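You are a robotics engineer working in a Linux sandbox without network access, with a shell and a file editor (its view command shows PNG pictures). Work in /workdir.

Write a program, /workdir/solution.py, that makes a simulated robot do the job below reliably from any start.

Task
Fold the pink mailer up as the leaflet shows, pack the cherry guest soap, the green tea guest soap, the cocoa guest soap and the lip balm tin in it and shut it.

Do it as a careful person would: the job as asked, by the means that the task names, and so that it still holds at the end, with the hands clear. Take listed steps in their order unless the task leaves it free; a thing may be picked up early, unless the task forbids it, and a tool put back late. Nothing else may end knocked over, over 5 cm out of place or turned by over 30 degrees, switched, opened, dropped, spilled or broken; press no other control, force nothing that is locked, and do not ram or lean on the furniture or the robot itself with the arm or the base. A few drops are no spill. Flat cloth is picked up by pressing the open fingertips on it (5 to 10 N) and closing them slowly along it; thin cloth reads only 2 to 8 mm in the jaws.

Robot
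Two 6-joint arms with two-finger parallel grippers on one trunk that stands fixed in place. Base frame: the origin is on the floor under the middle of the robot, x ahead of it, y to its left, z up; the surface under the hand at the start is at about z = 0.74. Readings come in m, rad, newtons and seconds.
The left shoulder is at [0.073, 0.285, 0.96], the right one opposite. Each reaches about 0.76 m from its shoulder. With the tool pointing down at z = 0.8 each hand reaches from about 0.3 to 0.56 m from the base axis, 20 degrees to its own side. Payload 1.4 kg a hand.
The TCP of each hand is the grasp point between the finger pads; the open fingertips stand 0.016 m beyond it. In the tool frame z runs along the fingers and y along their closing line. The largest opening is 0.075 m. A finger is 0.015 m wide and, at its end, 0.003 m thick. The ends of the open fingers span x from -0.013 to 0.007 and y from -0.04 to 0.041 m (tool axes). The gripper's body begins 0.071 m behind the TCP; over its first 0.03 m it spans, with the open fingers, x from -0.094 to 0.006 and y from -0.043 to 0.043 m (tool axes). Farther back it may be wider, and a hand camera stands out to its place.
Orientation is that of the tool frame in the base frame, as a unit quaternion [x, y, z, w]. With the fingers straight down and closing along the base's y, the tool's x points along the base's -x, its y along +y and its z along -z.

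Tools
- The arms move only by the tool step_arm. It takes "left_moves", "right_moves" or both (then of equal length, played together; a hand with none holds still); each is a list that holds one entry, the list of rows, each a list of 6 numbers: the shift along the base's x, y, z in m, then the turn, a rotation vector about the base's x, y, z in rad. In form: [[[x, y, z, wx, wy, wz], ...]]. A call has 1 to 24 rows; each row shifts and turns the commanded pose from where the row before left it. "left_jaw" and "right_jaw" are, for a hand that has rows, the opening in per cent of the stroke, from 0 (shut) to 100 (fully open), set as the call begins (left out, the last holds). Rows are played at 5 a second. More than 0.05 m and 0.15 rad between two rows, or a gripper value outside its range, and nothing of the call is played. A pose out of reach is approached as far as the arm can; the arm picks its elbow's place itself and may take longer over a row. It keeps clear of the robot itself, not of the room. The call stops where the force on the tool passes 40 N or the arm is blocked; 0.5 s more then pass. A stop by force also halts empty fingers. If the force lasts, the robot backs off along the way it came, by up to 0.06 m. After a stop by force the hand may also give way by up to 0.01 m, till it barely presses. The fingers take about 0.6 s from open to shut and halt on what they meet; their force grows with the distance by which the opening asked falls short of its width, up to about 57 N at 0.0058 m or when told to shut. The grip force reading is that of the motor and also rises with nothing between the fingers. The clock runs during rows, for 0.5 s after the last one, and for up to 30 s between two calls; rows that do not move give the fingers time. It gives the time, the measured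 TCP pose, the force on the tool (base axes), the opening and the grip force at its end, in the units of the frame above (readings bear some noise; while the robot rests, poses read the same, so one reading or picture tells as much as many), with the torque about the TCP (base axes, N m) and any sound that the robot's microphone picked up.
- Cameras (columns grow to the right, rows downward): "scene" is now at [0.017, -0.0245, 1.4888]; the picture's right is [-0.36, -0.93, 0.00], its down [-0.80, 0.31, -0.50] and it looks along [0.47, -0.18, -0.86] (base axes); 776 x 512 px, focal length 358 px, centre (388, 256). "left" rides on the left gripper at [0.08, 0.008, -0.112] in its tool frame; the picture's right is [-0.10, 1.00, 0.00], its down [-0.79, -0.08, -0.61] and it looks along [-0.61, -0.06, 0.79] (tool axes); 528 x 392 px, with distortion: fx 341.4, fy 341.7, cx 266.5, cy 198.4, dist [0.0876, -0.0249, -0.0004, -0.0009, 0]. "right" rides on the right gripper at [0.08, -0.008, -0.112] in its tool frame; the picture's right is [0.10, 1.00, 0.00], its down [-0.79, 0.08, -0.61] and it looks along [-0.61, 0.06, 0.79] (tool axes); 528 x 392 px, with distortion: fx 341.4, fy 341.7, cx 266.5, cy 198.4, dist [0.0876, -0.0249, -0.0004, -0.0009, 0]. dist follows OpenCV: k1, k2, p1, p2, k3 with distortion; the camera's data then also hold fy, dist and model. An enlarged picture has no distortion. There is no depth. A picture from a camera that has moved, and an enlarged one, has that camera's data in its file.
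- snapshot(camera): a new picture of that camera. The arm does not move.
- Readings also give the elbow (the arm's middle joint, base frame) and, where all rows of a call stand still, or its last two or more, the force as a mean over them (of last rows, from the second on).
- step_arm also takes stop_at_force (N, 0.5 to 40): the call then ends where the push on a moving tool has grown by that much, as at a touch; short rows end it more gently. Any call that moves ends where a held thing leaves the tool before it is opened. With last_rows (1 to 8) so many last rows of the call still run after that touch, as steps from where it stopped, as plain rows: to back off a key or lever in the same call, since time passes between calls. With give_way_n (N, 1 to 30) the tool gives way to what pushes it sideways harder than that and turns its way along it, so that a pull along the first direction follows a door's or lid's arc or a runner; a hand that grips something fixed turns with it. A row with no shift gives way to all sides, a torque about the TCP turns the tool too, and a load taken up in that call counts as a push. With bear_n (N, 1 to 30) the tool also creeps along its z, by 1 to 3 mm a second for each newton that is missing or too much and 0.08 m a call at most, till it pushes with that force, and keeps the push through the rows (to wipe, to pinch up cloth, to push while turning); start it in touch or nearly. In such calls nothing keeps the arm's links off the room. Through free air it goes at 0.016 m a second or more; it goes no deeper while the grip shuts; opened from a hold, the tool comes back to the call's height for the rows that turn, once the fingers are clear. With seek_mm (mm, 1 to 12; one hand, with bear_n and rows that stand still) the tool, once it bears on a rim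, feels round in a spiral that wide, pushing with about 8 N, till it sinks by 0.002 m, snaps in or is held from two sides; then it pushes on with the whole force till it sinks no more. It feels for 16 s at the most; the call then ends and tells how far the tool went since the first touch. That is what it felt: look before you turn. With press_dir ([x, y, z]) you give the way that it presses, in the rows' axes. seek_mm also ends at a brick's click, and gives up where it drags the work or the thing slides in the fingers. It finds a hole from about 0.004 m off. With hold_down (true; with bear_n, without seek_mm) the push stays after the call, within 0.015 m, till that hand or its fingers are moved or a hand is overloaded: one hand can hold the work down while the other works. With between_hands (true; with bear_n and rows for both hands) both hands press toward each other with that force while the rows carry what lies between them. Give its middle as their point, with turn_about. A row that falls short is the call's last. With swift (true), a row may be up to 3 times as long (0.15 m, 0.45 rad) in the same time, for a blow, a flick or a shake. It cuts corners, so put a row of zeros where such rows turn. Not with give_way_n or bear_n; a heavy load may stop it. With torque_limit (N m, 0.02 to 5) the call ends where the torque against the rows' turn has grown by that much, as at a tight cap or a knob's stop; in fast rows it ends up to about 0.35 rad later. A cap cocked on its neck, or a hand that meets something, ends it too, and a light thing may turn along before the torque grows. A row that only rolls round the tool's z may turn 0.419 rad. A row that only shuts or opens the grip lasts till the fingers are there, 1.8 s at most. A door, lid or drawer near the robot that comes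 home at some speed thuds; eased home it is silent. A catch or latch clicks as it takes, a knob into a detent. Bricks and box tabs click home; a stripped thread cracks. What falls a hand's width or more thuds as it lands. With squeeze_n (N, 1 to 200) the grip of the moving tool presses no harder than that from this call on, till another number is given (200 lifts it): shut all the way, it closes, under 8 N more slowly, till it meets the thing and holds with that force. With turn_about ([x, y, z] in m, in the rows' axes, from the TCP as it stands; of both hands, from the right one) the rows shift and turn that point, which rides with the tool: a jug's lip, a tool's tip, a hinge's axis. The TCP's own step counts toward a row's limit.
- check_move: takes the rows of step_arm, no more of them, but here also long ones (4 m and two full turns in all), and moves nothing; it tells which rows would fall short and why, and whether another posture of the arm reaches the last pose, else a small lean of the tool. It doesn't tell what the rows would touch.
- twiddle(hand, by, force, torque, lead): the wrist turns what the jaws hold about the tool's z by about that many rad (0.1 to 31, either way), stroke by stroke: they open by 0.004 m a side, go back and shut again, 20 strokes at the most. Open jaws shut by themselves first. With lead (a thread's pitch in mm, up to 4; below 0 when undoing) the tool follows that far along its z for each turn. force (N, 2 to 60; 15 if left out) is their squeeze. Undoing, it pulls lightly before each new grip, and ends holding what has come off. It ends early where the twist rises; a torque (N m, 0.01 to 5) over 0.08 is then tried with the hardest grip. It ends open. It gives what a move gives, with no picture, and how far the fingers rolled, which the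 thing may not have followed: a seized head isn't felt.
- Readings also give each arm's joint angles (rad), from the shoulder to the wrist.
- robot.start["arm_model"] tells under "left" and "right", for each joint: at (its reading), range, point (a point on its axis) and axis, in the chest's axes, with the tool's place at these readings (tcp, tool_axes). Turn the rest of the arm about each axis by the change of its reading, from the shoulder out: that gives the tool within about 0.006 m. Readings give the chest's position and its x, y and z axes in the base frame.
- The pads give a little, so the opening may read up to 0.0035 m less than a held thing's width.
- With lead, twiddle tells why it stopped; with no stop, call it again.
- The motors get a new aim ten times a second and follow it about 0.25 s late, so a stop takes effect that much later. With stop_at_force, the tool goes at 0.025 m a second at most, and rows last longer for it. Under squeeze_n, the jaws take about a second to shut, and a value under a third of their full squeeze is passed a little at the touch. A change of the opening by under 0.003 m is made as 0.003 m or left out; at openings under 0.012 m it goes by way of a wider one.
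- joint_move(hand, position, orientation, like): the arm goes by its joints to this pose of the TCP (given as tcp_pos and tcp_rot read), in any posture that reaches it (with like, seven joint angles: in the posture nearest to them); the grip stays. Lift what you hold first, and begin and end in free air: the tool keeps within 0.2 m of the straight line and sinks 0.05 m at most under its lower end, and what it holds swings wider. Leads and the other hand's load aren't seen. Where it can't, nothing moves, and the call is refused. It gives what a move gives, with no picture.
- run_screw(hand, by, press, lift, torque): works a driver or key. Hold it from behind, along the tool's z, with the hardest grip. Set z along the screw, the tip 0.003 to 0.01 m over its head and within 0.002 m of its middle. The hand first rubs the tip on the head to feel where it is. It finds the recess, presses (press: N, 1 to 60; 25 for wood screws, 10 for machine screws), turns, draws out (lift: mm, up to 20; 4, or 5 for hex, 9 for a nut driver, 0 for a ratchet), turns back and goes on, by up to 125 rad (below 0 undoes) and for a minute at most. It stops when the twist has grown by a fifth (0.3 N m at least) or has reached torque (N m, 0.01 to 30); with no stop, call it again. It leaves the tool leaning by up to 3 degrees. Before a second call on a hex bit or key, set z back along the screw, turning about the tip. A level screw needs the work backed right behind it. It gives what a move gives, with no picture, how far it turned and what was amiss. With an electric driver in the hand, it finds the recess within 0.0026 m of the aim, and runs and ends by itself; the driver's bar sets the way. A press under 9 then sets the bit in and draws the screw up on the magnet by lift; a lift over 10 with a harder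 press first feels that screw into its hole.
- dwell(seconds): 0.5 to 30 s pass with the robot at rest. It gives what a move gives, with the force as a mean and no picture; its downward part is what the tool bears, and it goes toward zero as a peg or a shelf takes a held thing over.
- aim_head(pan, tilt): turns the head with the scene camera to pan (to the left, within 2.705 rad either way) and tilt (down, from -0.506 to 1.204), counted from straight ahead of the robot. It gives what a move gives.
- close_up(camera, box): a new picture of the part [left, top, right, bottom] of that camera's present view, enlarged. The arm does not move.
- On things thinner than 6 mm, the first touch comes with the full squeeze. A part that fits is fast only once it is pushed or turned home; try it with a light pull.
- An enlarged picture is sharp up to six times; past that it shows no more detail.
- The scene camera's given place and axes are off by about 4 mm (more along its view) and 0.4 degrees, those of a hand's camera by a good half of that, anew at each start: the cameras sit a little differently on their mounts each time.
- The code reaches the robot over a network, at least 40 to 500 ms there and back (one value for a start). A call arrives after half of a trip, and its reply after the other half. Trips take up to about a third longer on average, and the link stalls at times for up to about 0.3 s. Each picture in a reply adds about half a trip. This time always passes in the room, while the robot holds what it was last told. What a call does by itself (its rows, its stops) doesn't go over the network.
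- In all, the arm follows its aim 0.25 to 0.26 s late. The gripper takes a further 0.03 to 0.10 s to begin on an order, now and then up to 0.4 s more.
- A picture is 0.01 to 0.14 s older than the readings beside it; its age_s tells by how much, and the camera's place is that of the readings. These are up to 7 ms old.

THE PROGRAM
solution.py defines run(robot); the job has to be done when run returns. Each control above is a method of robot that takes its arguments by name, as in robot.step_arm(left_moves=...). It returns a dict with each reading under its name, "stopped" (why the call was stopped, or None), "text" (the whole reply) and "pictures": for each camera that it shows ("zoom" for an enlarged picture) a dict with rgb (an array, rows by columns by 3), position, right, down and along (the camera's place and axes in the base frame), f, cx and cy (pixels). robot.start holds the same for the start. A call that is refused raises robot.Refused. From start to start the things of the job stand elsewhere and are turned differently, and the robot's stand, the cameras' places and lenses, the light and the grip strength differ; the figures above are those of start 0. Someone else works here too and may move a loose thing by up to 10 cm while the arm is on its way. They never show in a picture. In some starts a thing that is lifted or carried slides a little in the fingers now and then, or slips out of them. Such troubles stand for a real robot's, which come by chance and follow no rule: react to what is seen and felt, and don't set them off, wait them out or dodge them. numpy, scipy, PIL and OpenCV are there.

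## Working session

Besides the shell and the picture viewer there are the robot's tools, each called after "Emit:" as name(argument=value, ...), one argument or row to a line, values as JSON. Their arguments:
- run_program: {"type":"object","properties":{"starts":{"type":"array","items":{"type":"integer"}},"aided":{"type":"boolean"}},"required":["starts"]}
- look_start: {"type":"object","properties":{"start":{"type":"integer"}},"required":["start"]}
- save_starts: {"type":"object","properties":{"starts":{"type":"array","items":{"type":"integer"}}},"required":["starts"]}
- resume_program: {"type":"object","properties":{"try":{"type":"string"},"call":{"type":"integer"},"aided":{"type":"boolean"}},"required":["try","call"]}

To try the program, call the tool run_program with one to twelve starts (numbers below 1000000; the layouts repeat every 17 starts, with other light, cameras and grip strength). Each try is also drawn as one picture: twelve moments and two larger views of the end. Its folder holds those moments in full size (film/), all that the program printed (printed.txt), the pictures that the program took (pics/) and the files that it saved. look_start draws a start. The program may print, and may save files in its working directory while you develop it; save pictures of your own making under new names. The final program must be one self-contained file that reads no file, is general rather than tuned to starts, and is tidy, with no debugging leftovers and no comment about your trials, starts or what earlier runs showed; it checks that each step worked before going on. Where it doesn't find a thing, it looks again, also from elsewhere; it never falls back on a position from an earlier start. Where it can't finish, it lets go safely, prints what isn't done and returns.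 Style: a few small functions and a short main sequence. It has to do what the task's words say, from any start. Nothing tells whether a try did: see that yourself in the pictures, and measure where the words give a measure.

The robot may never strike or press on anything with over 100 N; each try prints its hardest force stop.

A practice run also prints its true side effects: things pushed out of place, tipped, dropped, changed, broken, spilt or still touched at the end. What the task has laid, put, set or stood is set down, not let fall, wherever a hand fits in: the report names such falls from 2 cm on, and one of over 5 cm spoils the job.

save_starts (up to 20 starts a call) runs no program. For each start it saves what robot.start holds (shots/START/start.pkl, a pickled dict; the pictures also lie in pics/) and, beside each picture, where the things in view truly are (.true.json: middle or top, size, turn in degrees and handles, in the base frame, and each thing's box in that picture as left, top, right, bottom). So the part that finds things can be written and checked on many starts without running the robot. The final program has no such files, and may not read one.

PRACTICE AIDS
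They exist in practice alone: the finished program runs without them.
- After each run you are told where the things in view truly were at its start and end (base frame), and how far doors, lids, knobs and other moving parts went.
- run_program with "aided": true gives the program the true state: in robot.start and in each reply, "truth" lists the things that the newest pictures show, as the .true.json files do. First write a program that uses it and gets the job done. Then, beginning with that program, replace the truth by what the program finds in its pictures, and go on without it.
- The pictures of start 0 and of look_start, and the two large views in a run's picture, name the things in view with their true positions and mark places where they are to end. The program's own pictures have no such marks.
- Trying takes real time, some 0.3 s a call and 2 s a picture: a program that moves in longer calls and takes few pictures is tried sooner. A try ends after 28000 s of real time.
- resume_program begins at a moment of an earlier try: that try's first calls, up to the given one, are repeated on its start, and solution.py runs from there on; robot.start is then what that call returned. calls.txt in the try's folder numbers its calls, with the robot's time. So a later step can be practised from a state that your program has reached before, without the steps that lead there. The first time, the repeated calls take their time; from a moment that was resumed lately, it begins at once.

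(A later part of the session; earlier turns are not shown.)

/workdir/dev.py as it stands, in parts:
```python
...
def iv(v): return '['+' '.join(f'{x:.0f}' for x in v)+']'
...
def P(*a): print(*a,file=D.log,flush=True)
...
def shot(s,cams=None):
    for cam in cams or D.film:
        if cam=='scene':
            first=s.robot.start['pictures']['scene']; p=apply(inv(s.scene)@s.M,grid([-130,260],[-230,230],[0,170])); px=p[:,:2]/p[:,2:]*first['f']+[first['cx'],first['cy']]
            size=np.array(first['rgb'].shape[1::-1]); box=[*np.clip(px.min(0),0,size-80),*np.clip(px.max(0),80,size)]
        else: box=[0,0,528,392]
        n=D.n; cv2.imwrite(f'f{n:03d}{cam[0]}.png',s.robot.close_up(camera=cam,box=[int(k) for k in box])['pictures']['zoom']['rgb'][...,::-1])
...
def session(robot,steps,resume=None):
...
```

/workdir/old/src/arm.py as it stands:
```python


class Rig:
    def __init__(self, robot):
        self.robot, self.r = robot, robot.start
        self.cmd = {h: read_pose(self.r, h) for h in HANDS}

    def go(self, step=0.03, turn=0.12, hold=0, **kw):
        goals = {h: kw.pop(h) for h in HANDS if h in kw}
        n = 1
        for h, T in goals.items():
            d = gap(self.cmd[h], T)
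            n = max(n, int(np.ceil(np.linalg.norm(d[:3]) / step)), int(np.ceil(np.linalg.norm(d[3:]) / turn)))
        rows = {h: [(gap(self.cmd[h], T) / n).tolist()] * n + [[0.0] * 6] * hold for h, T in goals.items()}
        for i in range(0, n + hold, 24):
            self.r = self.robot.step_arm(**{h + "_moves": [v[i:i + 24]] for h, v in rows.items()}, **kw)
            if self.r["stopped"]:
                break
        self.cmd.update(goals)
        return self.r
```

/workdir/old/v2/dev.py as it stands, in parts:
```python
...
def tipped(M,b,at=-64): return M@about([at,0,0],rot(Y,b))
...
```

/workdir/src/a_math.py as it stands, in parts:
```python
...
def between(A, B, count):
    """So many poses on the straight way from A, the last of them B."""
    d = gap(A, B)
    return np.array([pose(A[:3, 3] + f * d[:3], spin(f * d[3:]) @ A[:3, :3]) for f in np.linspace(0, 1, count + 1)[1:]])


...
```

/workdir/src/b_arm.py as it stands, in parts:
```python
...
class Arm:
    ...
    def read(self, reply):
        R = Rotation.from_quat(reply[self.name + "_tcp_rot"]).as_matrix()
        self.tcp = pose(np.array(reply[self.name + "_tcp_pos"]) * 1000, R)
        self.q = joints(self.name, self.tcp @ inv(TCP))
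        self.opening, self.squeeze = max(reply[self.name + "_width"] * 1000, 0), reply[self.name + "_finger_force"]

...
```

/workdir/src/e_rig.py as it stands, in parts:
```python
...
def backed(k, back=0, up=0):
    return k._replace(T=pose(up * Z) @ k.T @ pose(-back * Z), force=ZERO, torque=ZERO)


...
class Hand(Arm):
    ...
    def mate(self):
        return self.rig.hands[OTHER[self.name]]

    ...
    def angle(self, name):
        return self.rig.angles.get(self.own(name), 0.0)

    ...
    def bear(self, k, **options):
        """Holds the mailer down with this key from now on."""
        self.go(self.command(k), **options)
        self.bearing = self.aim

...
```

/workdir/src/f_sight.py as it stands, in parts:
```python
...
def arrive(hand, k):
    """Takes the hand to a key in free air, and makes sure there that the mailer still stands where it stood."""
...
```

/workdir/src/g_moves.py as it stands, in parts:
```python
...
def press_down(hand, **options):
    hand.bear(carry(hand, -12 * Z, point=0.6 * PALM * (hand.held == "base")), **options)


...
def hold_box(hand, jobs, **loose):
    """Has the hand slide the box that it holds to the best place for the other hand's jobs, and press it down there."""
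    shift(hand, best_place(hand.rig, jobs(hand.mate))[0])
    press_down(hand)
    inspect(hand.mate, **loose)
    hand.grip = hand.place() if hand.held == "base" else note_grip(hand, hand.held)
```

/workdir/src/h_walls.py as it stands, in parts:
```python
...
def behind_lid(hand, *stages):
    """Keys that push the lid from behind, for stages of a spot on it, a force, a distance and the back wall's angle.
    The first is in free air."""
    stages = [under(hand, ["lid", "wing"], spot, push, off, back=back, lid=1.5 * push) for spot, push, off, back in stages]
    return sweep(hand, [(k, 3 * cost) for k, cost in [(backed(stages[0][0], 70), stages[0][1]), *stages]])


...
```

```bash
cd /workdir && cat dev.py solution.py mock.py mocksum.sh last.sh sum.sh off.py ed.py mont.py
```

```text
import glob,pickle,os,copy,time,sys,traceback,inspect as _ins
for _f in sorted(glob.glob('/workdir/src/*.py')): exec(compile(open(_f).read(),_f,'exec'))
np.set_printoptions(precision=1,suppress=True,linewidth=220)
SN={'front':'F','back':'B','lid':'L','tuck':'T'}
for _h in SIDE:
    for _a,_b in (('outer','o'),('top','t'),('inner','i'),('front_ear','fe'),('back_ear','be'),('wing','w')): SN[f'{_h}_{_a}']=_h[0]+_b
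def tname(n):
    n=n[12:].replace(' wall','').replace('lid wing','wing'); return 'tuck' if 'tuck' in n else n.replace(' ','_')
def xyy(M): return np.array([M[0,3],M[1,3],azimuth(M[:3,0])])
def iv(v): return '['+' '.join(f'{x:.0f}' for x in v)+']'
class D: film=(); when=lambda who:True; log=sys.stdout; n=0; rig=None; seen={}; shown={}; mt=None; lastmt=None; items={}; t0=time.time(); gauge=np.zeros(3); states={}
def P(*a): print(*a,file=D.log,flush=True)
def caller():
    fr=[f.name for f in traceback.extract_stack() if '/src/' in f.filename and f.name not in ('send','play','go','do','bear','<lambda>','<listcomp>')]
    return '/'.join(fr[-2:])
def truth(r):
    for t in r.get('truth') or []:
        if t['name']=='pink mailer': D.mt=(round(t['centre'][0]*1e3),round(t['centre'][1]*1e3),round(t['yaw']+90),round(t['tilt']))
        elif 'now' in t: D.seen[tname(t['name'])]=t['now']
        elif ('soap' in t['name'] or 'tin' in t['name'] or 'board' in t['name']) and 'centre' in t and 'goal' not in t['name']: D.items[t['name']]=(*np.round(np.array(t['centre'])*1e3),t['yaw']+90,t['tilt'])
def changes():
    c={k:v for k,v in D.seen.items() if abs(v-D.shown.get(k,0))>1.4}; D.shown.update(c)
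    o=' '.join(f'{SN.get(k,k)}={v:.0f}' for k,v in c.items())
    if D.mt and (D.lastmt is None or max(abs(np.array(D.mt)-D.lastmt))>1): o+=f' M{iv(D.mt)}'; D.lastmt=D.mt
    for k,v in D.items.items():
        if k in D.shown and max(abs(np.array(v)-D.shown[k]))>3: o+=f' {k[:5]}{iv(v)}'; D.shown[k]=v
        D.shown.setdefault(k,v)
    return o
class Spy:
    def __init__(s,robot): s.robot,s.start,s.Refused=robot,robot.start,robot.Refused; truth(s.start)
    def __getattr__(s,k):
        def f(**kw):
            D.n+=1; r=getattr(s.robot,k)(**kw); truth(r); return r
        return f
_send=Rig.send
def shot(s,cams=None):
    for cam in cams or D.film:
        if cam=='scene':
            first=s.robot.start['pictures']['scene']; p=apply(inv(s.scene)@s.M,grid([-130,260],[-230,230],[0,170])); px=p[:,:2]/p[:,2:]*first['f']+[first['cx'],first['cy']]
            size=np.array(first['rgb'].shape[1::-1]); box=[*np.clip(px.min(0),0,size-80),*np.clip(px.max(0),80,size)]
        else: box=[0,0,528,392]
        n=D.n; cv2.imwrite(f'f{n:03d}{cam[0]}.png',s.robot.close_up(camera=cam,box=[int(k) for k in box])['pictures']['zoom']['rgb'][...,::-1])
def send(s,aims,**kw):
    r=_send(s,aims,**kw); c=changes(); who=caller()
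    if 'travel' in who and not c and not r: return r
    if r and 'left the tool' not in r:
        P('   STOPPED',*[f'{h.name[0]} q{iv(np.degrees(h.q))} aim{iv(np.degrees(p[-1]))}' for h,p in aims.items()],[k for k in s.reply if ' ' in k and len(k)>20])
        if 'reach' in r:
            h,p=next(iter(aims.items())); A,B=chain(h.name,np.array([h.q,p[-1]]))[6]@TCP
            P('   CHECK',s.robot.check_move(**{h.name+'_moves':[[(gap(A,B)/[1000,1000,1000,1,1,1]).tolist()]]})['text'][:400].replace('\n',' '))
    o=f'{D.n} {who} '
    for i,h in enumerate(aims):
        F=(h.push()@(s.M@h.mirror)[:3,:3])
        if i==0 or h.bearing is None: o+=f"{h.name[0]}{iv(h.place()[:3,3])}P{iv(F)}"+(f"w{h.opening:.1f}/{h.squeeze:.0f} " if 1<h.opening<72 else ' ')
    P(o+c+(f' STOP {r[:200]}' if r else '')+(f" [{s.reply['heard']}]" if s.reply.get('heard') else ''))
    lag=max(abs(h.aim-h.q).max() for h in s.hands.values())
    if lag>0.16: P(f'   LAG {lag:.2f}')
    if D.film and D.when(who): shot(s)
    return r
Rig.send=send
_track=track
def track(rig,views,loose={}):
    global fit
    f0=fit; res=[]
    def spyfit(*a): r=f0(*a); res.append(f'{r[2]}/{r[3]:.2f}'); return r
    fit=spyfit; before=xyy(rig.M)
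    try: ok=_track(rig,views,loose)
    finally: fit=f0
    err=xyy(rig.M)-np.array(D.mt[:3])-D.gauge if D.mt else 0
    bad=' '.join(f'{SN[k]}{rig.angles.get(k,0):.0f}({v:.0f})' for k,v in D.seen.items() if abs(rig.angles.get(k,0)-v)>5 or k in loose)
    P(f'{D.n} track {"" if ok else "FAIL"}',*res,'moved',iv(xyy(rig.M)-before),'err',err,bad,changes())
    pickle.dump((before,rig.M,rig.angles,dict(D.seen),D.mt,D.gauge,loose,[(v.picture,v.C,v.balls) for v in views]),open(f'track{D.n:03d}.pkl','wb'))
    return ok
_choose=Hand.choose
def ways(h,k):
    R=k.T[:3,:3]; return f"{np.degrees(np.arccos(-R[2,2])):.0f}>{azimuth(R[:,2]):.0f}"
def choose(s,keys,cost=0,**kw):
    r=_choose(s,keys,cost,**kw); m=np.min([s.room(s.posture(k.T),k.jaw,k.state,**kw) for k in r[0]],0)
    P(f'   choose {s.name[0]} {caller()} {r[2]:.1f}',ways(s,r[0][0]),iv(m)); return r
Hand.choose=choose
_sweep=sweep
def sweep(h,stages,*a,**kw):
    ks=_sweep(h,stages,*a,**kw); P('   sweep',h.name[0],*[ways(h,k) for k in ks],iv(np.min([h.room(h.posture(k.T),k.jaw,k.state,**kw) for k in ks],0))); return ks
_best=best_place
def best_place(rig,jobs,*a,**kw):
    M,c=_best(rig,jobs,*a,**kw)
    P('   place',jobs[0][0].name[0],iv(xyy(rig.M)),'->',iv(xyy(M)),f'{c:.1f}',*[iv(np.min([h.room(h.posture(k.T,M),k.jaw,mates=()) for g,k in jobs if g is h],0)[:4]) for h in dict(jobs)],f'rim {rig.ground.gap(apply(M,MAILER.edges(panels(np.eye(4),rig.angles))[0])).min():.0f}'); return M,c
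def snapshot(rig):
    return copy.deepcopy(({k:v for k,v in vars(rig).items() if k not in ('robot','reply','hands','ground')},vars(rig.ground),{n:{k:v for k,v in vars(h).items() if k not in ('rig','radii')} for n,h in rig.hands.items()},D.gauge))
def restore(rig,st):
    vars(rig).update(st[0]); vars(rig.ground).update(st[1]); D.gauge=st[3]
    for n,h in rig.hands.items(): vars(h).update(st[2][n]); h.read(rig.reply)
def mark(rig,name):
    D.states[D.n]=snapshot(rig); pickle.dump(D.states,open('states.pkl','wb')); P(f'=== {D.n} {name} t={rig.reply["clock"]:.0f} real={time.time()-D.t0:.0f}')
def marked(name):
    f=globals()[name]
    def g(a,*b,**kw):
        rig=a if isinstance(a,Rig) else a.rig; mark(rig,name+('' if a is rig else ' '+a.name)); return f(a,*b,**kw)
    globals()[name]=g
_survey=survey
def survey(rig):
    log=D.log; D.log=open('survey.txt','a')
    try: views=_survey(rig); pickle.dump((rig.M,D.items,[(v.picture,v.C,v.balls) for v in views]),open("survey.pkl","wb"))
    finally: D.log=log
    D.gauge=xyy(rig.M)-D.mt[:3] if D.mt else D.gauge; P('gauge',D.gauge,'edge',rig.ground.edge)
    cv2.imwrite('ground.png',np.uint8(np.clip(np.dstack([rig.ground.distances[0]*4+40*(rig.ground.distances[0]>0),rig.ground.distances[1]*4+40*(rig.ground.distances[1]>0),rig.ground.seen[0]*20]),0,255))[::-1,::-1]); return views
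for _n in 'survey lay_out take_front_wall break_back_crease raise_back_wall raise_front_wall hold_box fold_ear prop_walls raise_flap roll_over lock pack fold_wing fold_tuck shut_lid'.split():
    if _n in globals(): marked(_n)
def session(robot,steps,resume=None):
    D.log=open('log.txt','w'); spy=Spy(robot)
    if resume:
        f=f'/workdir/runs/{resume[0]}/start.pkl'
        spy.start={**robot.start,'pictures':pickle.load(open(f if os.path.exists(f) else f'/workdir/shots/{resume[0].split("start")[1]}/start.pkl','rb'))['pictures']}
    pickle.dump(spy.start,open('start.pkl','wb')); rig=D.rig=Rig(spy)
    if resume: D.n=resume[1]; restore(rig,pickle.load(open(f'/workdir/runs/{resume[0]}/states.pkl','rb'))[resume[1]])
    try:
        steps(rig); mark(rig,'END')
    except Exception as e:
        P('FAILED',repr(e),'' if isinstance(e,Trouble) else traceback.format_exc()[-900:],' '.join(f.name for f in traceback.extract_tb(e.__traceback__) if '/src/' in f.filename)); mark(rig,'FAILED')
exec(open('/workdir/dev.py').read())
def steps(rig):
    survey(rig); fold_box(rig)
def run(robot): session(robot, steps)
exec(open('/workdir/dev.py').read())
from lay import L
class Mock:
    class Refused(Exception): pass
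    def __init__(s,n):
        s.start=pickle.load(open(f'/workdir/shots/{n}/start.pkl','rb')); s.r=dict(s.start); s.r['stopped']=None
        s.T={h:pose(s.r[h+'_tcp_pos'],Rotation.from_quat(s.r[h+'_tcp_rot']).as_matrix()) for h in SIDE}
    def step_arm(s,**kw):
        r=s.r=dict(s.r); k=3 if kw.get('swift') else 1; assert len({len(kw[h+'_moves'][0]) for h in SIDE if h+'_moves' in kw})==1
        for h in SIDE:
            if h+'_moves' not in kw: continue
            rows=np.array(kw[h+'_moves'][0]); assert len(rows)<=24 and norm(rows[:,:3]).max()<.05*k and norm(rows[:,3:]).max()<.15*k,rows
            for w in rows: s.T[h]=pose(s.T[h][:3,3]+w[:3],spin(w[3:])@s.T[h][:3,:3])
            r[h+'_tcp_pos']=s.T[h][:3,3]; r[h+'_tcp_rot']=Rotation.from_matrix(s.T[h][:3,:3]).as_quat()
            if h+'_jaw' in kw: r[h+'_width']=max(kw[h+'_jaw']*.00075,.009 if 'lock' in caller() or 'roll' in caller() else .002)
        r['clock']+=len(rows)*.2+.8; r['heard']='click' if 'lock' in caller() else None; return r
def world(n):
    os.makedirs('/tmp/off',exist_ok=True); os.chdir('/tmp/off')
    rig=Rig(Spy(Mock(n))); T=L[n]; t=T['pink mailer']; rig.M=pose([*np.array(t['centre'][:2])*1e3,740],rot(Z,t['yaw']+90))
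    g=rig.ground; g.seen[:]=1; g.bare[:]=1; C=g.CELLS
    edge=MAILER.edges(panels(rig.M,{}))[0][:,0].min()-30; g.bare[:,C[...,0]<edge]=0
    for a,b in (('cherry guest soap','green tea guest soap'),('cocoa guest soap','lip balm tin')):
        if a in T and b in T:
            B=pose((np.array(T[a]['centre'])+T[b]['centre'])*500,rot(Z,T[a]['yaw']+90)); p=apply(inv(B),C); g.bare[0][(abs(p[...,0])<103)&(abs(p[...,1])<43)]=0
    g.bare[:,(C[...,0]>rig.M[0,3]+300)&(C[...,1]>rig.M[1,3]+230)]=0; g.settle()
    rig.true={k:pose(np.array(v['centre'])*1e3,rot(Z,v['yaw']+90)) for k,v in T.items() if 'soap' in k or 'tin' in k}
    return rig
look=lambda *a,**k:None
def track(rig,v,loose={}):
    rig.reply['clock']+=.8
    if 'stand_lid' in caller() and loose.get('back')==5: rig.angles['back']=88
    return True
_lean=Arm.leaning
def leaning(s,q,*a,**k):
    r=_lean(s,q,*a,**k)
    if q.ndim>1: return r
    if (r<LOW).any() or (r>HIGH).any(): P('   ! leaned out of range',caller(),np.degrees(np.minimum(r-LOW,HIGH-r)))
    return q
Arm.leaning=leaning
def send(s,aims,**kw):
    r=_send(s,aims,**kw)
    for h,path in aims.items():
        m=h.room(np.array(path),h.opening).min(0)
        if (m<[3,8,3,2,10]).any(): P('   ! tight',h.name,caller(),iv(m))
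    return r
Rig.send=send
def mark(rig,name): pass
if __name__=='__main__':
    quiet=len(sys.argv)>3
    if quiet: Hand.choose=_choose; sweep=_sweep
    for n in map(int,sys.argv[1:]):
        rig=world(n); P('#####',n); t0=time.time()
        try:
            for h in rig.hands.values(): h.park()
            for step in MOCK if 'MOCK' in globals() else (fold_box,): step(rig)
        except Trouble as e: P('FAILED',e,' '.join(f.name for f in traceback.extract_tb(e.__traceback__)))
        P(f'   sim {rig.reply["clock"]:.0f} cpu {time.time()-t0:.1f}')
python3 mock.py "$@" 2>&1 | python3 -c "
import sys,re
out=[]
for l in sys.stdin:
    if l.startswith('#####'): print(' '.join(out)); out=[l.strip()[6:]+':']; drags=0
    elif 'place' in l:
        m=re.search(r'place (.) (\[.*?\]) -> (\[.*?\]) (\S+)',l); out.append(f'{m[1]}{float(m[4]):.0f}')
    elif '!' in l: out.append(re.sub(r'\s+',' ',l.strip())[2:70])
    elif 'FAILED' in l or 'Error' in l or 'File' in l: out.append(l.strip()[:200])
    elif ' sim ' in l: out.append(l.split()[1]+'s')
print(' '.join(out))
"
d=${D:-$(ls -d runs/* | sort | tail -1)}; echo $d; cut -c1-230 $d/log.txt; f=$(ls $d/f[0-9]*.png 2>/dev/null); [ -n "$f" ] && python3 mont.py m ${1:-3} ${2:-520} $f
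# summary of a run number: stops, failures and last lines
for d in runs/$1_start*; do echo "## $d: $(grep -c . $d/log.txt) lines, $(grep '^===' $d/log.txt | tail -1)"; grep -E 'STOP|FAIL|CHECK|RETRY' $d/log.txt | grep -v 'left the tool' | cut -c1-${2:-200}; done
exec(open('/workdir/dev.py').read())
import sys
def load(run,n=None):
    st=pickle.load(open(f'/workdir/runs/{run}/states.pkl','rb')); n=n or max(st); s=st[n]
    class R: start=pickle.load(open(f'/workdir/runs/{run}/start.pkl','rb'))
    rig=Rig(R); restore(rig,s)
    for k,h in rig.hands.items(): vars(h).update(s[2][k])
    return rig
def sub(f,a,b,n=1):
    f='/workdir/src/'+[x for x in __import__('os').listdir('/workdir/src') if x.startswith(f)][0] if len(f)==1 else f
    s=open(f).read(); assert s.count(a)>=1,(f,a); assert n==0 or s.count(a)==n,(f,a,s.count(a)); open(f,'w').write(s.replace(a,b))
import sys,glob
from PIL import Image,ImageDraw
# mont.py out cols width files...
out,cols,w=sys.argv[1],int(sys.argv[2]),int(sys.argv[3]); fs=sys.argv[4:]
ims=[Image.open(f).convert('RGB') for f in fs]
h=max(int(i.height*w/i.width) for i in ims)
W=Image.new('RGB',(w*cols,h*((len(ims)+cols-1)//cols)))
for k,(i,f) in enumerate(zip(ims,fs)):
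    i=i.resize((w,int(i.height*w/i.width)),Image.LANCZOS); ImageDraw.Draw(i).text((3,3),f.split('/')[-1][:-4],fill=(255,255,0))
    W.paste(i,((k%cols)*w,(k//cols)*h))
W.save('pics/'+out+'.png')
```

```bash
cd /workdir && for s in 1 2 10 0; do echo "#### $s"; awk '/=== .* break_back_crease/{f=1} f' runs/137_start$s/log.txt | cut -c1-200 | head -42; done
```

```text
#### 1
=== 67 break_back_crease right t=89 real=112
68 fold_box/break_back_crease r[9 40 149]P[1 0 -0]w2.3/53 F=2 B=68 M[499 63 22 68]
69 break_back_crease/withdraw l[106 9 60]P[-0 -0 -0] 
70 park/travel l[-14 394 185]P[-0 0 3]  M[501 63 22 68]
71 fold_box/break_back_crease r[-66 39 74]P[3 -1 -6]w2.3/53 F=26 B=24 M[473 53 22 23]
72 fold_box/break_back_crease r[-79 40 28]P[-1 -0 -4]w2.3/53 F=44 B=6 M[468 50 22 2]
=== 72 raise_back_wall left t=100 real=143
=== 72 hold_box right t=100 real=143
   place l [467 52 23] -> [467 52 23] 0.2 [21 237 40 99] [28 71 40 99] rim 49
73 hold_box/press_down r[-84 42 21]P[-1 0 -8]w2.3/53 F=47 B=15 M[464 48 22 0]
76 track  439/0.79 moved [4 1 0] err [ 0.5 -0.4 -0. ] B14(15) 
   sweep l 70>-80 80>-80 80>-100 50>-120 40>-140 30>-160 30>-140 30>-120 [8 216 14 -1 99]
79 track  420/0.81 moved [-0 1 -0] err [ 0.3  0.2 -0.1]  
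80 fold_box/raise_back_wall r[-86 49 60]P[-7 1 6]w2.3/53 F=27 ro=7 rt=2 M[468 46 22 15]
81 fold_box/raise_back_wall l[151 100 53]P[1 -4 -0] li=-6 lt=-7 lo=-9 L=-2 M[479 30 19 15]
82 raise_back_wall/press_down r[-89 53 21]P[4 -2 -13]w2.3/53 lt=1 lo=0 F=45 ro=1 M[472 34 19 0]
83 fold_box/raise_back_wall l[16 77 74]P[-1 0 -1] li=1
84 fold_box/raise_back_wall l[-15 75 44]P[-0 -0 -1] 
85 fold_box/raise_back_wall l[-15 75 45]P[-0 -0 -1] 
86 fold_box/raise_back_wall l[104 101 109]P[0 -0 1]  M[473 36 19 0]
=== 86 raise_front_wall right t=127 real=204
87 fold_box/raise_front_wall r[-59 41 32]P[-2 0 -2]w2.3/53 F=88 B=16 M[475 50 20 0]
88 fold_box/raise_front_wall r[-56 41 32]P[-1 -0 -3]w2.3/53 
=== 88 hold_box right t=130 real=212
   place l [471 54 23] -> [411 39 -1] 2.5 [35 102 11 99] [34 137 63 99] rim 55
89 hold_box/shift r[-122 4 32]P[-2 -0 0]w2.3/53 F=86 M[422 38 -1 0]
90 hold_box/press_down r[-50 40 31]P[-2 0 -9]w2.3/53 
94 track  181/0.46 266/0.60 moved [18 4 1] err [ 1.6 -0.1  0.3] B34(17) 
=== 94 fold_ear left t=135 real=230
FAILED TypeError('sweep() takes 2 positional arguments but 3 were given') e * more)
    ~~~~~~~~~~^^^^^^^^^^^^^^^^^^^^^^^^^^^^^^^^^^^^^^^^^^^^^^^^^^^^^^^^^^^^^^^^^^^^^^^^^^^^^^^^^^^^^
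                            for angle, height, out, push, off, more in (
                            ^^^^^^^^^^^^^^^^^^^^^^^^^^^^^^^^^^^^^^^^^^^^
        (first, 26, 44, 0, 9, 0), (first + 20, 25, 44, 2, 0, 5), (max(55, first + 30), 24, 44, 2, 0, 8),
        ^^^^^^^^^^^^^^^^^^^^^^^^^^^^^^^^^^^^^^^^^^^^^^^^^^^^^^^^^^^^^^^^^^^^^^^^^^^^^^^^^^^^^^^^^^^^^^^^
        (max(85, first + 40), 24, 44, 2, 0, 6), (122, 20, 44, 1.5, 0, -3), (156, 18, 42, 1.5, 0, -13))], 3, "back")
        ^^^^^^^^^^^^^^^^^^^^^^^^^^^^^^^^^^^^^^^^^^^^^^^^^^^^^^^^^^^^^^^^^^^^^^^^^^^^^^^^^^^^^^^^^^^^^^^^^^^^^^^^^^^
  File "/workdir/src/g_moves.py", line 47, in push_round
    keys = sweep(hand, [(backed(stages[0][0], 35), stages[0][1]), *stages], 23)
TypeError: sweep() takes 2 positional arguments but 3 were given
 fold_box fold_ears fold_ear push_round
=== 94 FAILED t=135 real=230
#### 2
=== 102 break_back_crease left t=150 real=183
103 fold_box/break_back_crease l[7 42 148]P[1 0 1]w2.2/59 F=3 B=67 M[419 -78 -33 68]
104 break_back_crease/withdraw r[110 1 58]P[1 1 2] F=5 B=62 L=4 M[424 -81 -33 65]
105 park/travel r[89 295 188]P[0 1 1] B=60 M[426 -82 -33 64]
106 fold_box/break_back_crease l[-64 42 73]P[2 -1 -6]w2.2/59 F=26 B=29 M[399 -63 -33 23]
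107 fold_box/break_back_crease l[-84 43 22]P[-2 0 -2]w2.2/59 F=48 M[388 -55 -33 0]
=== 107 raise_back_wall right t=161 real=212
=== 107 hold_box left t=161 real=212
   place r [388 -50 -33] -> [388 -50 -39] 0.7 [26 124 35 99] [17 58 40 99] rim 49
108 hold_box/shift l[-76 53 26]P[-1 -1 -2]w2.2/59 F=45 M[392 -56 -37 1]
109 hold_box/press_down l[-86 45 20]P[0 -1 -8]w2.2/59 F=47 M[389 -54 -38 0]
112 track  407/0.72 moved [2 2 2] err [-0.5  0.9 -0. ] B29(28) 
   sweep r 70>-100 70>-100 40>-140 40>-140 30>-160 30>-160 30>-140 30>-120 [18 125 16 -3 99]
115 track  397/0.78 moved [1 -1 -0] err [ 0.7 -0.2 -0.2]  
116 fold_box/raise_back_wall l[-82 53 62]P[-5 1 4]w2.2/59 lt=3 lo=5 F=27 M[395 -54 -38 16]
117 fold_box/raise_back_wall r[151 92 57]P[1 -2 -0] L=0
118 raise_back_wall/press_down l[-87 50 21]P[4 -2 -12]w2.2/59 lt=1 lo=1 F=47 B=38 rw=4 M[399 -45 -35 1]
119 fold_box/raise_back_wall r[-7 73 46]P[-0 -0 -0] B=27 M[413 -35 -31 0]
120 fold_box/raise_back_wall r[-8 73 46]P[-0 -0 0] 
121 fold_box/raise_back_wall r[108 101 98]P[0 -0 1] rw=52
=== 121 raise_front_wall left t=190 real=288
122 fold_box/raise_front_wall l[-59 49 32]P[-2 -0 -4]w2.2/59 F=89 M[403 -52 -35 0]
123 fold_box/raise_front_wall l[-58 47 32]P[-0 -1 -4]w2.2/59  M[400 -54 -36 0]
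=== 123 hold_box left t=193 real=299
   place r [391 -49 -37] -> [361 -19 5] 3.5 [31 70 11 99] [44 79 15 99] rim 31
124 hold_box/shift l[-105 -0 31]P[-2 -1 -1]w2.2/59 F=87 M[376 -29 3 0]
125 hold_box/press_down l[-53 40 30]P[-2 0 -10]w2.2/59 
126 view_from/travel r[-75 147 149]P[0 1 1] B=26
129 track  275/0.59 274/0.59 moved [16 -4 -1] err [-0.2  0.4 -0.2] B65(26) rw-0(52) 
=== 129 fold_ear right t=201 real=325
FAILED TypeError('sweep() takes 2 positional arguments but 3 were given') e * more)
    ~~~~~~~~~~^^^^^^^^^^^^^^^^^^^^^^^^^^^^^^^^^^^^^^^^^^^^^^^^^^^^^^^^^^^^^^^^^^^^^^^^^^^^^^^^^^^^^
                            for angle, height, out, push, off, more in (
                            ^^^^^^^^^^^^^^^^^^^^^^^^^^^^^^^^^^^^^^^^^^^^
        (first, 26, 44, 0, 9, 0), (first + 20, 25, 44, 2, 0, 5), (max(55, first + 30), 24, 44, 2, 0, 8),
        ^^^^^^^^^^^^^^^^^^^^^^^^^^^^^^^^^^^^^^^^^^^^^^^^^^^^^^^^^^^^^^^^^^^^^^^^^^^^^^^^^^^^^^^^^^^^^^^^
        (max(85, first + 40), 24, 44, 2, 0, 6), (122, 20, 44, 1.5, 0, -3), (156, 18, 42, 1.5, 0, -13))], 3, "back")
        ^^^^^^^^^^^^^^^^^^^^^^^^^^^^^^^^^^^^^^^^^^^^^^^^^^^^^^^^^^^^^^^^^^^^^^^^^^^^^^^^^^^^^^^^^^^^^^^^^^^^^^^^^^^
  File "/workdir/src/g_moves.py", line 47, in push_round
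    keys = sweep(hand, [(backed(stages[0][0], 35), stages[0][1]), *stages], 23)
TypeError: sweep() takes 2 positional arguments but 3 were given
 fold_box fold_ears fold_ear push_round
#### 10
=== 67 break_back_crease left t=92 real=117
68 fold_box/break_back_crease l[7 39 150]P[-0 1 2]w2.2/54 B=68 M[508 -116 -24 68]
69 break_back_crease/withdraw r[94 -16 61]P[0 1 1] B=60 L=4 M[514 -119 -23 65]
70 park/travel r[156 42 143]P[1 -1 -3] F=5 B=57 M[519 -121 -24 63]
73 fold_box/break_back_crease l[-61 39 80]P[0 -1 -4]w2.2/54 F=22 B=29 M[490 -105 -23 26]
74 fold_box/break_back_crease l[-84 40 24]P[-3 1 -1]w2.2/54 F=48 M[476 -98 -23 0]
=== 74 raise_back_wall right t=105 real=151
=== 74 hold_box left t=105 real=151
   place r [469 -97 -23] -> [469 -97 -23] 0.2 [15 243 62 99] [29 71 42 99] rim 31
75 hold_box/press_down l[-86 40 21]P[-2 0 -6]w2.2/54 
78 track  449/0.75 moved [4 3 1] err [-0.1 -0.3 -0.4] B29(28) 
   sweep r 80>-80 80>-80 80>-100 50>-120 30>-140 20>-160 20>-140 30>-120 [7 216 15 0 99]
81 track  360/0.81 moved [-0 -1 0] err [-0.2 -1.  -0.3]  
82 fold_box/raise_back_wall l[-88 45 61]P[-3 -0 2]w2.2/54 F=28 lo=5 lt=3 M[476 -98 -23 15]
83 fold_box/raise_back_wall r[149 97 50]P[2 -3 2] ro=4 L=0
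84 raise_back_wall/press_down l[-89 40 23]P[4 -1 -11]w2.2/54 ro=28 rt=8 F=48 B=33 rw=2 lo=2 lt=1 M[477 -94 -22 2]
85 fold_box/raise_back_wall r[12 72 56]P[-3 -1 -3] ro=4 rt=0 rbe=-6 B=136 L=3 M[479 -92 -22 0]
86 fold_box/raise_back_wall r[8 72 53]P[-4 -2 -6] B=139 L=4
87 fold_box/raise_back_wall r[7 72 53]P[-4 -2 -5] 
88 fold_box/raise_back_wall r[103 101 105]P[-0 1 2] ro=2 rbe=-2 B=79 lo=0 L=1
=== 88 raise_front_wall left t=131 real=217
89 fold_box/raise_front_wall l[-61 38 33]P[-2 0 -1]w2.2/54 F=89 B=81 M[481 -101 -22 0]
90 fold_box/raise_front_wall l[-60 37 33]P[-0 -0 -3]w2.2/54 
=== 90 hold_box left t=133 real=225
   place r [473 -95 -23] -> [383 -140 -5] 4.1 [19 74 11 99] [24 112 63 99] rim 35
91 hold_box/shift l[-122 -50 33]P[-2 -2 -2]w2.2/55 F=86 B=78 L=-0 M[410 -138 -3 0]
92 hold_box/press_down l[-47 43 30]P[-2 -1 -11]w2.2/54 
96 track  375/0.88 moved [25 5 2] err [-0.7 -0.4 -0.7] B77(78) 
=== 96 fold_ear right t=140 real=252
FAILED TypeError('sweep() takes 2 positional arguments but 3 were given') e * more)
    ~~~~~~~~~~^^^^^^^^^^^^^^^^^^^^^^^^^^^^^^^^^^^^^^^^^^^^^^^^^^^^^^^^^^^^^^^^^^^^^^^^^^^^^^^^^^^^^
                            for angle, height, out, push, off, more in (
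                            ^^^^^^^^^^^^^^^^^^^^^^^^^^^^^^^^^^^^^^^^^^^^
        (first, 26, 44, 0, 9, 0), (first + 20, 25, 44, 2, 0, 5), (max(55, first + 30), 24, 44, 2, 0, 8),
        ^^^^^^^^^^^^^^^^^^^^^^^^^^^^^^^^^^^^^^^^^^^^^^^^^^^^^^^^^^^^^^^^^^^^^^^^^^^^^^^^^^^^^^^^^^^^^^^^
        (max(85, first + 40), 24, 44, 2, 0, 6), (122, 20, 44, 1.5, 0, -3), (156, 18, 42, 1.5, 0, -13))], 3, "back")
        ^^^^^^^^^^^^^^^^^^^^^^^^^^^^^^^^^^^^^^^^^^^^^^^^^^^^^^^^^^^^^^^^^^^^^^^^^^^^^^^^^^^^^^^^^^^^^^^^^^^^^^^^^^^
  File "/workdir/src/g_moves.py", line 47, in push_round
    keys = sweep(hand, [(backed(stages[0][0], 35), stages[0][1]), *stages], 23)
TypeError: sweep() takes 2 positional arguments but 3 were given
 fold_box fold_ears fold_ear push_round
=== 96 FAILED t=140 real=252
#### 0
=== 83 break_back_crease left t=110 real=142
84 fold_box/break_back_crease l[9 42 149]P[0 1 1]w2.3/57 F=1 B=68 M[479 -178 -10 69]
85 break_back_crease/withdraw r[96 56 48]P[0 2 3] F=4 B=61 L=4 M[485 -179 -10 65]
86 park/travel r[-34 273 184]P[0 0 -1]  M[487 -180 -10 65]
87 park/travel r[-85 262 190]P[-0 0 -3] B=60
88 fold_box/break_back_crease l[-61 41 80]P[-1 -2 -3]w2.3/57 F=24 B=29 M[458 -173 -9 26]
89 fold_box/break_back_crease l[-82 43 25]P[-2 0 -3]w2.3/57 F=47 M[445 -169 -10 1]
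=== 89 raise_back_wall right t=122 real=172
=== 89 hold_box left t=122 real=172
   place r [434 -170 -10] -> [419 -155 -28] 0.7 [26 177 62 99] [32 59 41 99] rim 25
90 hold_box/shift l[-81 78 23]P[-2 0 -0]w2.3/58  M[430 -157 -27 0]
91 hold_box/press_down l[-82 44 21]P[-3 0 -6]w2.3/57 
94 track  467/0.74 moved [6 0 1] err [ 0.6  0.4 -0.2] B30(29) L-1(4) 
   sweep r 60>-100 80>-100 80>-100 50>-120 40>-140 40>-140 40>-120 40>-100 [9 184 21 -1 99]
95 arrive/travel r[162 164 94]P[1 0 0] L=0
97 track  384/0.79 moved [-0 -0 -0] err [ 0.5  0.1 -0.2]  
98 fold_box/raise_back_wall l[-84 51 57]P[-6 2 4]w2.3/57 F=29 lt=3 lo=5 M[435 -155 -27 14]
99 fold_box/raise_back_wall r[146 96 59]P[1 -2 -0] 
100 raise_back_wall/press_down l[-87 48 20]P[1 -1 -10]w2.3/57 F=46 lt=1 B=41 lo=1 rw=4 M[436 -149 -26 0]
101 fold_box/raise_back_wall r[16 76 49]P[-6 -4 -5] rbe=-6 B=139 rw=2 L=4
102 fold_box/raise_back_wall r[14 76 49]P[-6 -3 -4] rbe=-8
103 fold_box/raise_back_wall r[101 99 96]P[1 1 2] rbe=-1 B=79 L=1
=== 103 raise_front_wall left t=148 real=237
104 fold_box/raise_front_wall l[-59 43 31]P[-2 0 -3]w2.3/57 F=89 M[439 -159 -26 0]
105 fold_box/raise_front_wall l[-58 42 32]P[0 -1 -5]w2.3/57 
=== 105 hold_box left t=151 real=244
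   place r [425 -155 -27] -> [365 -185 3] 3.7 [14 62 11 99] [42 95 61 99] rim 45
106 hold_box/shift l[-106 -39 32]P[-1 -2 -3]w2.3/57 F=87 B=90 M[388 -181 3 0]
107 hold_box/press_down l[-51 48 30]P[-2 -0 -11]w2.3/57 
108 view_from/travel r[-23 174 187]P[1 0 0] B=79
110 track  416/0.90 moved [17 6 -0] err [-0.6  0.3 -0.5] B79(79) 
=== 110 fold_ear right t=158 real=271
FAILED TypeError('sweep() takes 2 positional arguments but 3 were given') e * more)
    ~~~~~~~~~~^^^^^^^^^^^^^^^^^^^^^^^^^^^^^^^^^^^^^^^^^^^^^^^^^^^^^^^^^^^^^^^^^^^^^^^^^^^^^^^^^^^^^
                            for angle, height, out, push, off, more in (
                            ^^^^^^^^^^^^^^^^^^^^^^^^^^^^^^^^^^^^^^^^^^^^
        (first, 26, 44, 0, 9, 0), (first + 20, 25, 44, 2, 0, 5), (max(55, first + 30), 24, 44, 2, 0, 8),
        ^^^^^^^^^^^^^^^^^^^^^^^^^^^^^^^^^^^^^^^^^^^^^^^^^^^^^^^^^^^^^^^^^^^^^^^^^^^^^^^^^^^^^^^^^^^^^^^^
        (max(85, first + 40), 24, 44, 2, 0, 6), (122, 20, 44, 1.5, 0, -3), (156, 18, 42, 1.5, 0, -13))], 3, "back")
        ^^^^^^^^^^^^^^^^^^^^^^^^^^^^^^^^^^^^^^^^^^^^^^^^^^^^^^^^^^^^^^^^^^^^^^^^^^^^^^^^^^^^^^^^^^^^^^^^^^^^^^^^^^^
  File "/workdir/src/g_moves.py", line 47, in push_round
    keys = sweep(hand, [(backed(stages[0][0], 35), stages[0][1]), *stages], 23)
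```

```bash
cd /workdir && cat > solution.py <<'E'
exec(open('/workdir/dev.py').read())
def rbw(hand):
    rig=hand.rig; mate = hand.mate
    hold_box(mate, lid_jobs, back=10)
    first = max(hand.angle("back") - 5, 42)
    outside, beneath, *keys, returning, clear = behind_lid(
        hand, ((160, 92), 0, 0, first), ((156, 82), 1, 0, first + 20), ((154, 76), 2, 0, max(85, first + 30)), ((154, 72), 2.5, 0, 115),
        ((152, 68), 3, 0, 142), ((160, 80), 0, 10, 110), ((170, 100), 0, 25, 84))
    for k in (outside,beneath,*keys): P('key',iv(k.T[:3,3]),iv(k.T[:3,0]*10),iv(k.T[:3,2]*10))
    arrive(hand, backed(outside, 15))
    mate.bear(tipped(mate, front=38)); shot(rig,['scene'])
    hand.do(outside, beneath); shot(rig,['scene'])
    press_down(mate, step=15); shot(rig,['scene'])
    last=beneath
    for k in keys[:2]:
        for T in between(last.T,k.T,3):
            hand.do(k._replace(T=T), step=20); shot(rig,['scene'])
        last=k
def steps(rig): rbw(rig.hands['right'])
def run(robot): session(robot, steps, resume=('137_start2',107))
E
```

```text
(no output)
```

Emit:
resume_program(
  try="137_start2",
  call=107,
  aided=true,
)

```text
start 2: the program ran to its end; ended at 189 s after 26 calls; force stops 0; side effects: mailer front is still touched; mailer right dust is still touched; picture: runs/138_start2/film.png
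truly, at the start (base frame, m): pink mailer middle [0.305, -0.045, 0.741], turned -108.0 degrees; cherry guest soap middle [0.33, 0.339, 0.757], turned -121.0 degrees; pink mailer inside top [0.308, -0.046, 0.743], turned -108.0 degrees; green tea guest soap middle [0.415, 0.287, 0.757], turned -121.0 degrees; cocoa guest soap middle [0.363, -0.349, 0.757], turned 130.0 degrees; lip balm tin middle [0.287, -0.413, 0.757], turned 130.0 degrees; pink mailer left wall top middle [0.356, 0.117, 0.741], turned to 0.0 degrees (shut 90.0, open 0.0); pink mailer left outer wall middle [0.345, 0.084, 0.741], turned to 0.0 degrees (shut 90.0, open 0.0); pink mailer left inner wall middle [0.366, 0.15, 0.741], turned to 0.0 degrees (shut 90.0, open 0.0); pink mailer left front ear middle [0.254, 0.107, 0.741], turned to -0.0 degrees (shut 90.0, open 0.0); pink mailer right outer wall middle [0.264, -0.173, 0.741], turned to 0.0 degrees (shut 90.0, open 0.0); pink mailer left back ear middle [0.433, 0.049, 0.741], turned to 0.0 degrees (shut 90.0, open 0.0); pink mailer right wall top middle [0.253, -0.206, 0.741], turned to 0.0 degrees (shut 90.0, open 0.0); pink mailer right back ear middle [0.355, -0.196, 0.741], turned to 0.0 degrees (shut 90.0, open 0.0); pink mailer right inner wall middle [0.243, -0.239, 0.741], turned to 0.0 degrees (shut 90.0, open 0.0); pink mailer front wall middle [0.214, -0.016, 0.741], turned to 0.0 degrees (shut 90.0, open 0.0)
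truly, at the end (base frame, m): pink mailer middle [0.416, -0.033, 0.741], turned -120.0 degrees; cherry guest soap middle [0.33, 0.339, 0.757], turned -121.0 degrees; pink mailer inside top [0.419, -0.035, 0.743], turned -120.0 degrees; green tea guest soap middle [0.415, 0.287, 0.757], turned -121.0 degrees; cocoa guest soap middle [0.363, -0.349, 0.757], turned 130.0 degrees; lip balm tin middle [0.287, -0.413, 0.757], turned 130.0 degrees; pink mailer front wall middle [0.342, 0.01, 0.764], turned to 45.6 degrees (shut 90.0, open 0.0); pink mailer right lid wing middle [0.466, -0.187, 0.855], turned to 49.0 degrees (shut 90.0, open 0.0); pink mailer right back ear middle [0.422, -0.185, 0.766], turned to 0.0 degrees (shut 90.0, open 0.0); pink mailer left front ear middle [0.407, 0.121, 0.763], turned to 0.1 degrees (shut 90.0, open 0.0); pink mailer right outer wall middle [0.348, -0.15, 0.742], turned to 0.4 degrees (shut 90.0, open 0.0); pink mailer right wall top middle [0.331, -0.18, 0.742], turned to 0.0 degrees (shut 90.0, open 0.0); pink mailer left outer wall middle [0.484, 0.084, 0.742], turned to 0.7 degrees (shut 90.0, open 0.0); pink mailer right inner wall middle [0.313, -0.21, 0.742], turned to -0.0 degrees (shut 90.0, open 0.0); pink mailer back wall middle [0.488, -0.075, 0.767], turned to 53.1 degrees (shut 90.0, open 0.0); pink mailer lid middle [0.533, -0.101, 0.845], turned to 4.5 degrees (shut 90.0, open 0.0)
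truly, parts that move: pink mailer left wall top turns from 90 (shut) to 0 (open) degrees: 0 at the start, 0 to 2.9 on the way, 1.2 at the end; pink mailer left outer wall turns from 90 (shut) to 0 (open) degrees: 0 at the start, 0 to 5.2 on the way, 0.7 at the end; pink mailer left inner wall turns from 90 (shut) to 0 (open) degrees: 0 at the start, 0 to 0 on the way, -0 at the end; pink mailer left front ear turns from 90 (shut) to 0 (open) degrees: -0 at the start, -0 to 0.1 on the way, 0.1 at the end; pink mailer right outer wall turns from 90 (shut) to 0 (open) degrees: 0 at the start, 0 to 0.5 on the way, 0.4 at the end; pink mailer left back ear turns from 90 (shut) to 0 (open) degrees: 0 at the start, 0 to 0 on the way, 0 at the end; pink mailer right wall top turns from 90 (shut) to 0 (open) degrees: 0 at the start, 0 to 0 on the way, 0 at the end; pink mailer right back ear turns from 90 (shut) to 0 (open) degrees: 0 at the start, 0 to 0 on the way, 0 at the end
```

```bash
cd /workdir && bash last.sh 3 520
```

```text
runs/138_start2
=== 107 hold_box left t=161 real=214
   place r [388 -50 -33] -> [388 -50 -39] 0.7 [26 124 35 99] [17 58 40 99] rim 49
108 hold_box/shift l[-76 52 26]P[-1 -1 -2]w2.2/59 F=45 B=28 M[391 -56 -37 2]
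109 hold_box/press_down l[-86 44 20]P[-1 -1 -7]w2.2/59 F=47 M[389 -54 -38 0]
112 track  408/0.72 moved [2 2 2] err [-0.5  0.5  0. ] B29(28) 
   sweep r 70>-100 70>-100 40>-140 40>-140 30>-160 30>-160 30>-140 30>-120 [18 126 16 -3 99]
key [158 157 77] [-9 0 4] [-2 -9 -3]
key [148 92 52] [-10 1 2] [-2 -9 -3]
key [113 82 80] [-9 1 5] [-5 -4 -8]
key [78 76 91] [-9 1 5] [-5 -4 -8]
key [29 72 85] [-9 3 4] [-5 -2 -9]
key [-5 68 56] [-9 3 4] [-5 -2 -9]
115 track  399/0.78 moved [1 -1 -0] err [ 0.5 -0.5 -0.1]  
116  l[-82 53 61]P[-4 1 3]w2.2/59 F=27 lo=5 lt=3 M[395 -54 -38 15]
118  r[151 91 57]P[-0 -1 -1] 
120 press_down l[-87 51 20]P[3 -2 -10]w2.2/59 F=47 lo=1 lt=1 B=39 rw=4 M[400 -45 -35 1]
122  r[133 93 53]P[-2 -0 0] B=46 rw=5
124  r[122 94 68]P[-2 -2 -0] F=50 rw=9 M[405 -41 -33 5]
126  r[113 93 79]P[-2 -3 -2] rw=13 L=2 M[415 -33 -30 4]
128  r[98 91 79]P[-3 -3 -2] F=46 rw=26 L=4 M[416 -33 -30 0]
130  r[85 85 85]P[-2 -2 -1] B=53 rw=42
132  r[73 82 87]P[-2 -2 -1] rw=49
=== 133 END t=188 real=294
```

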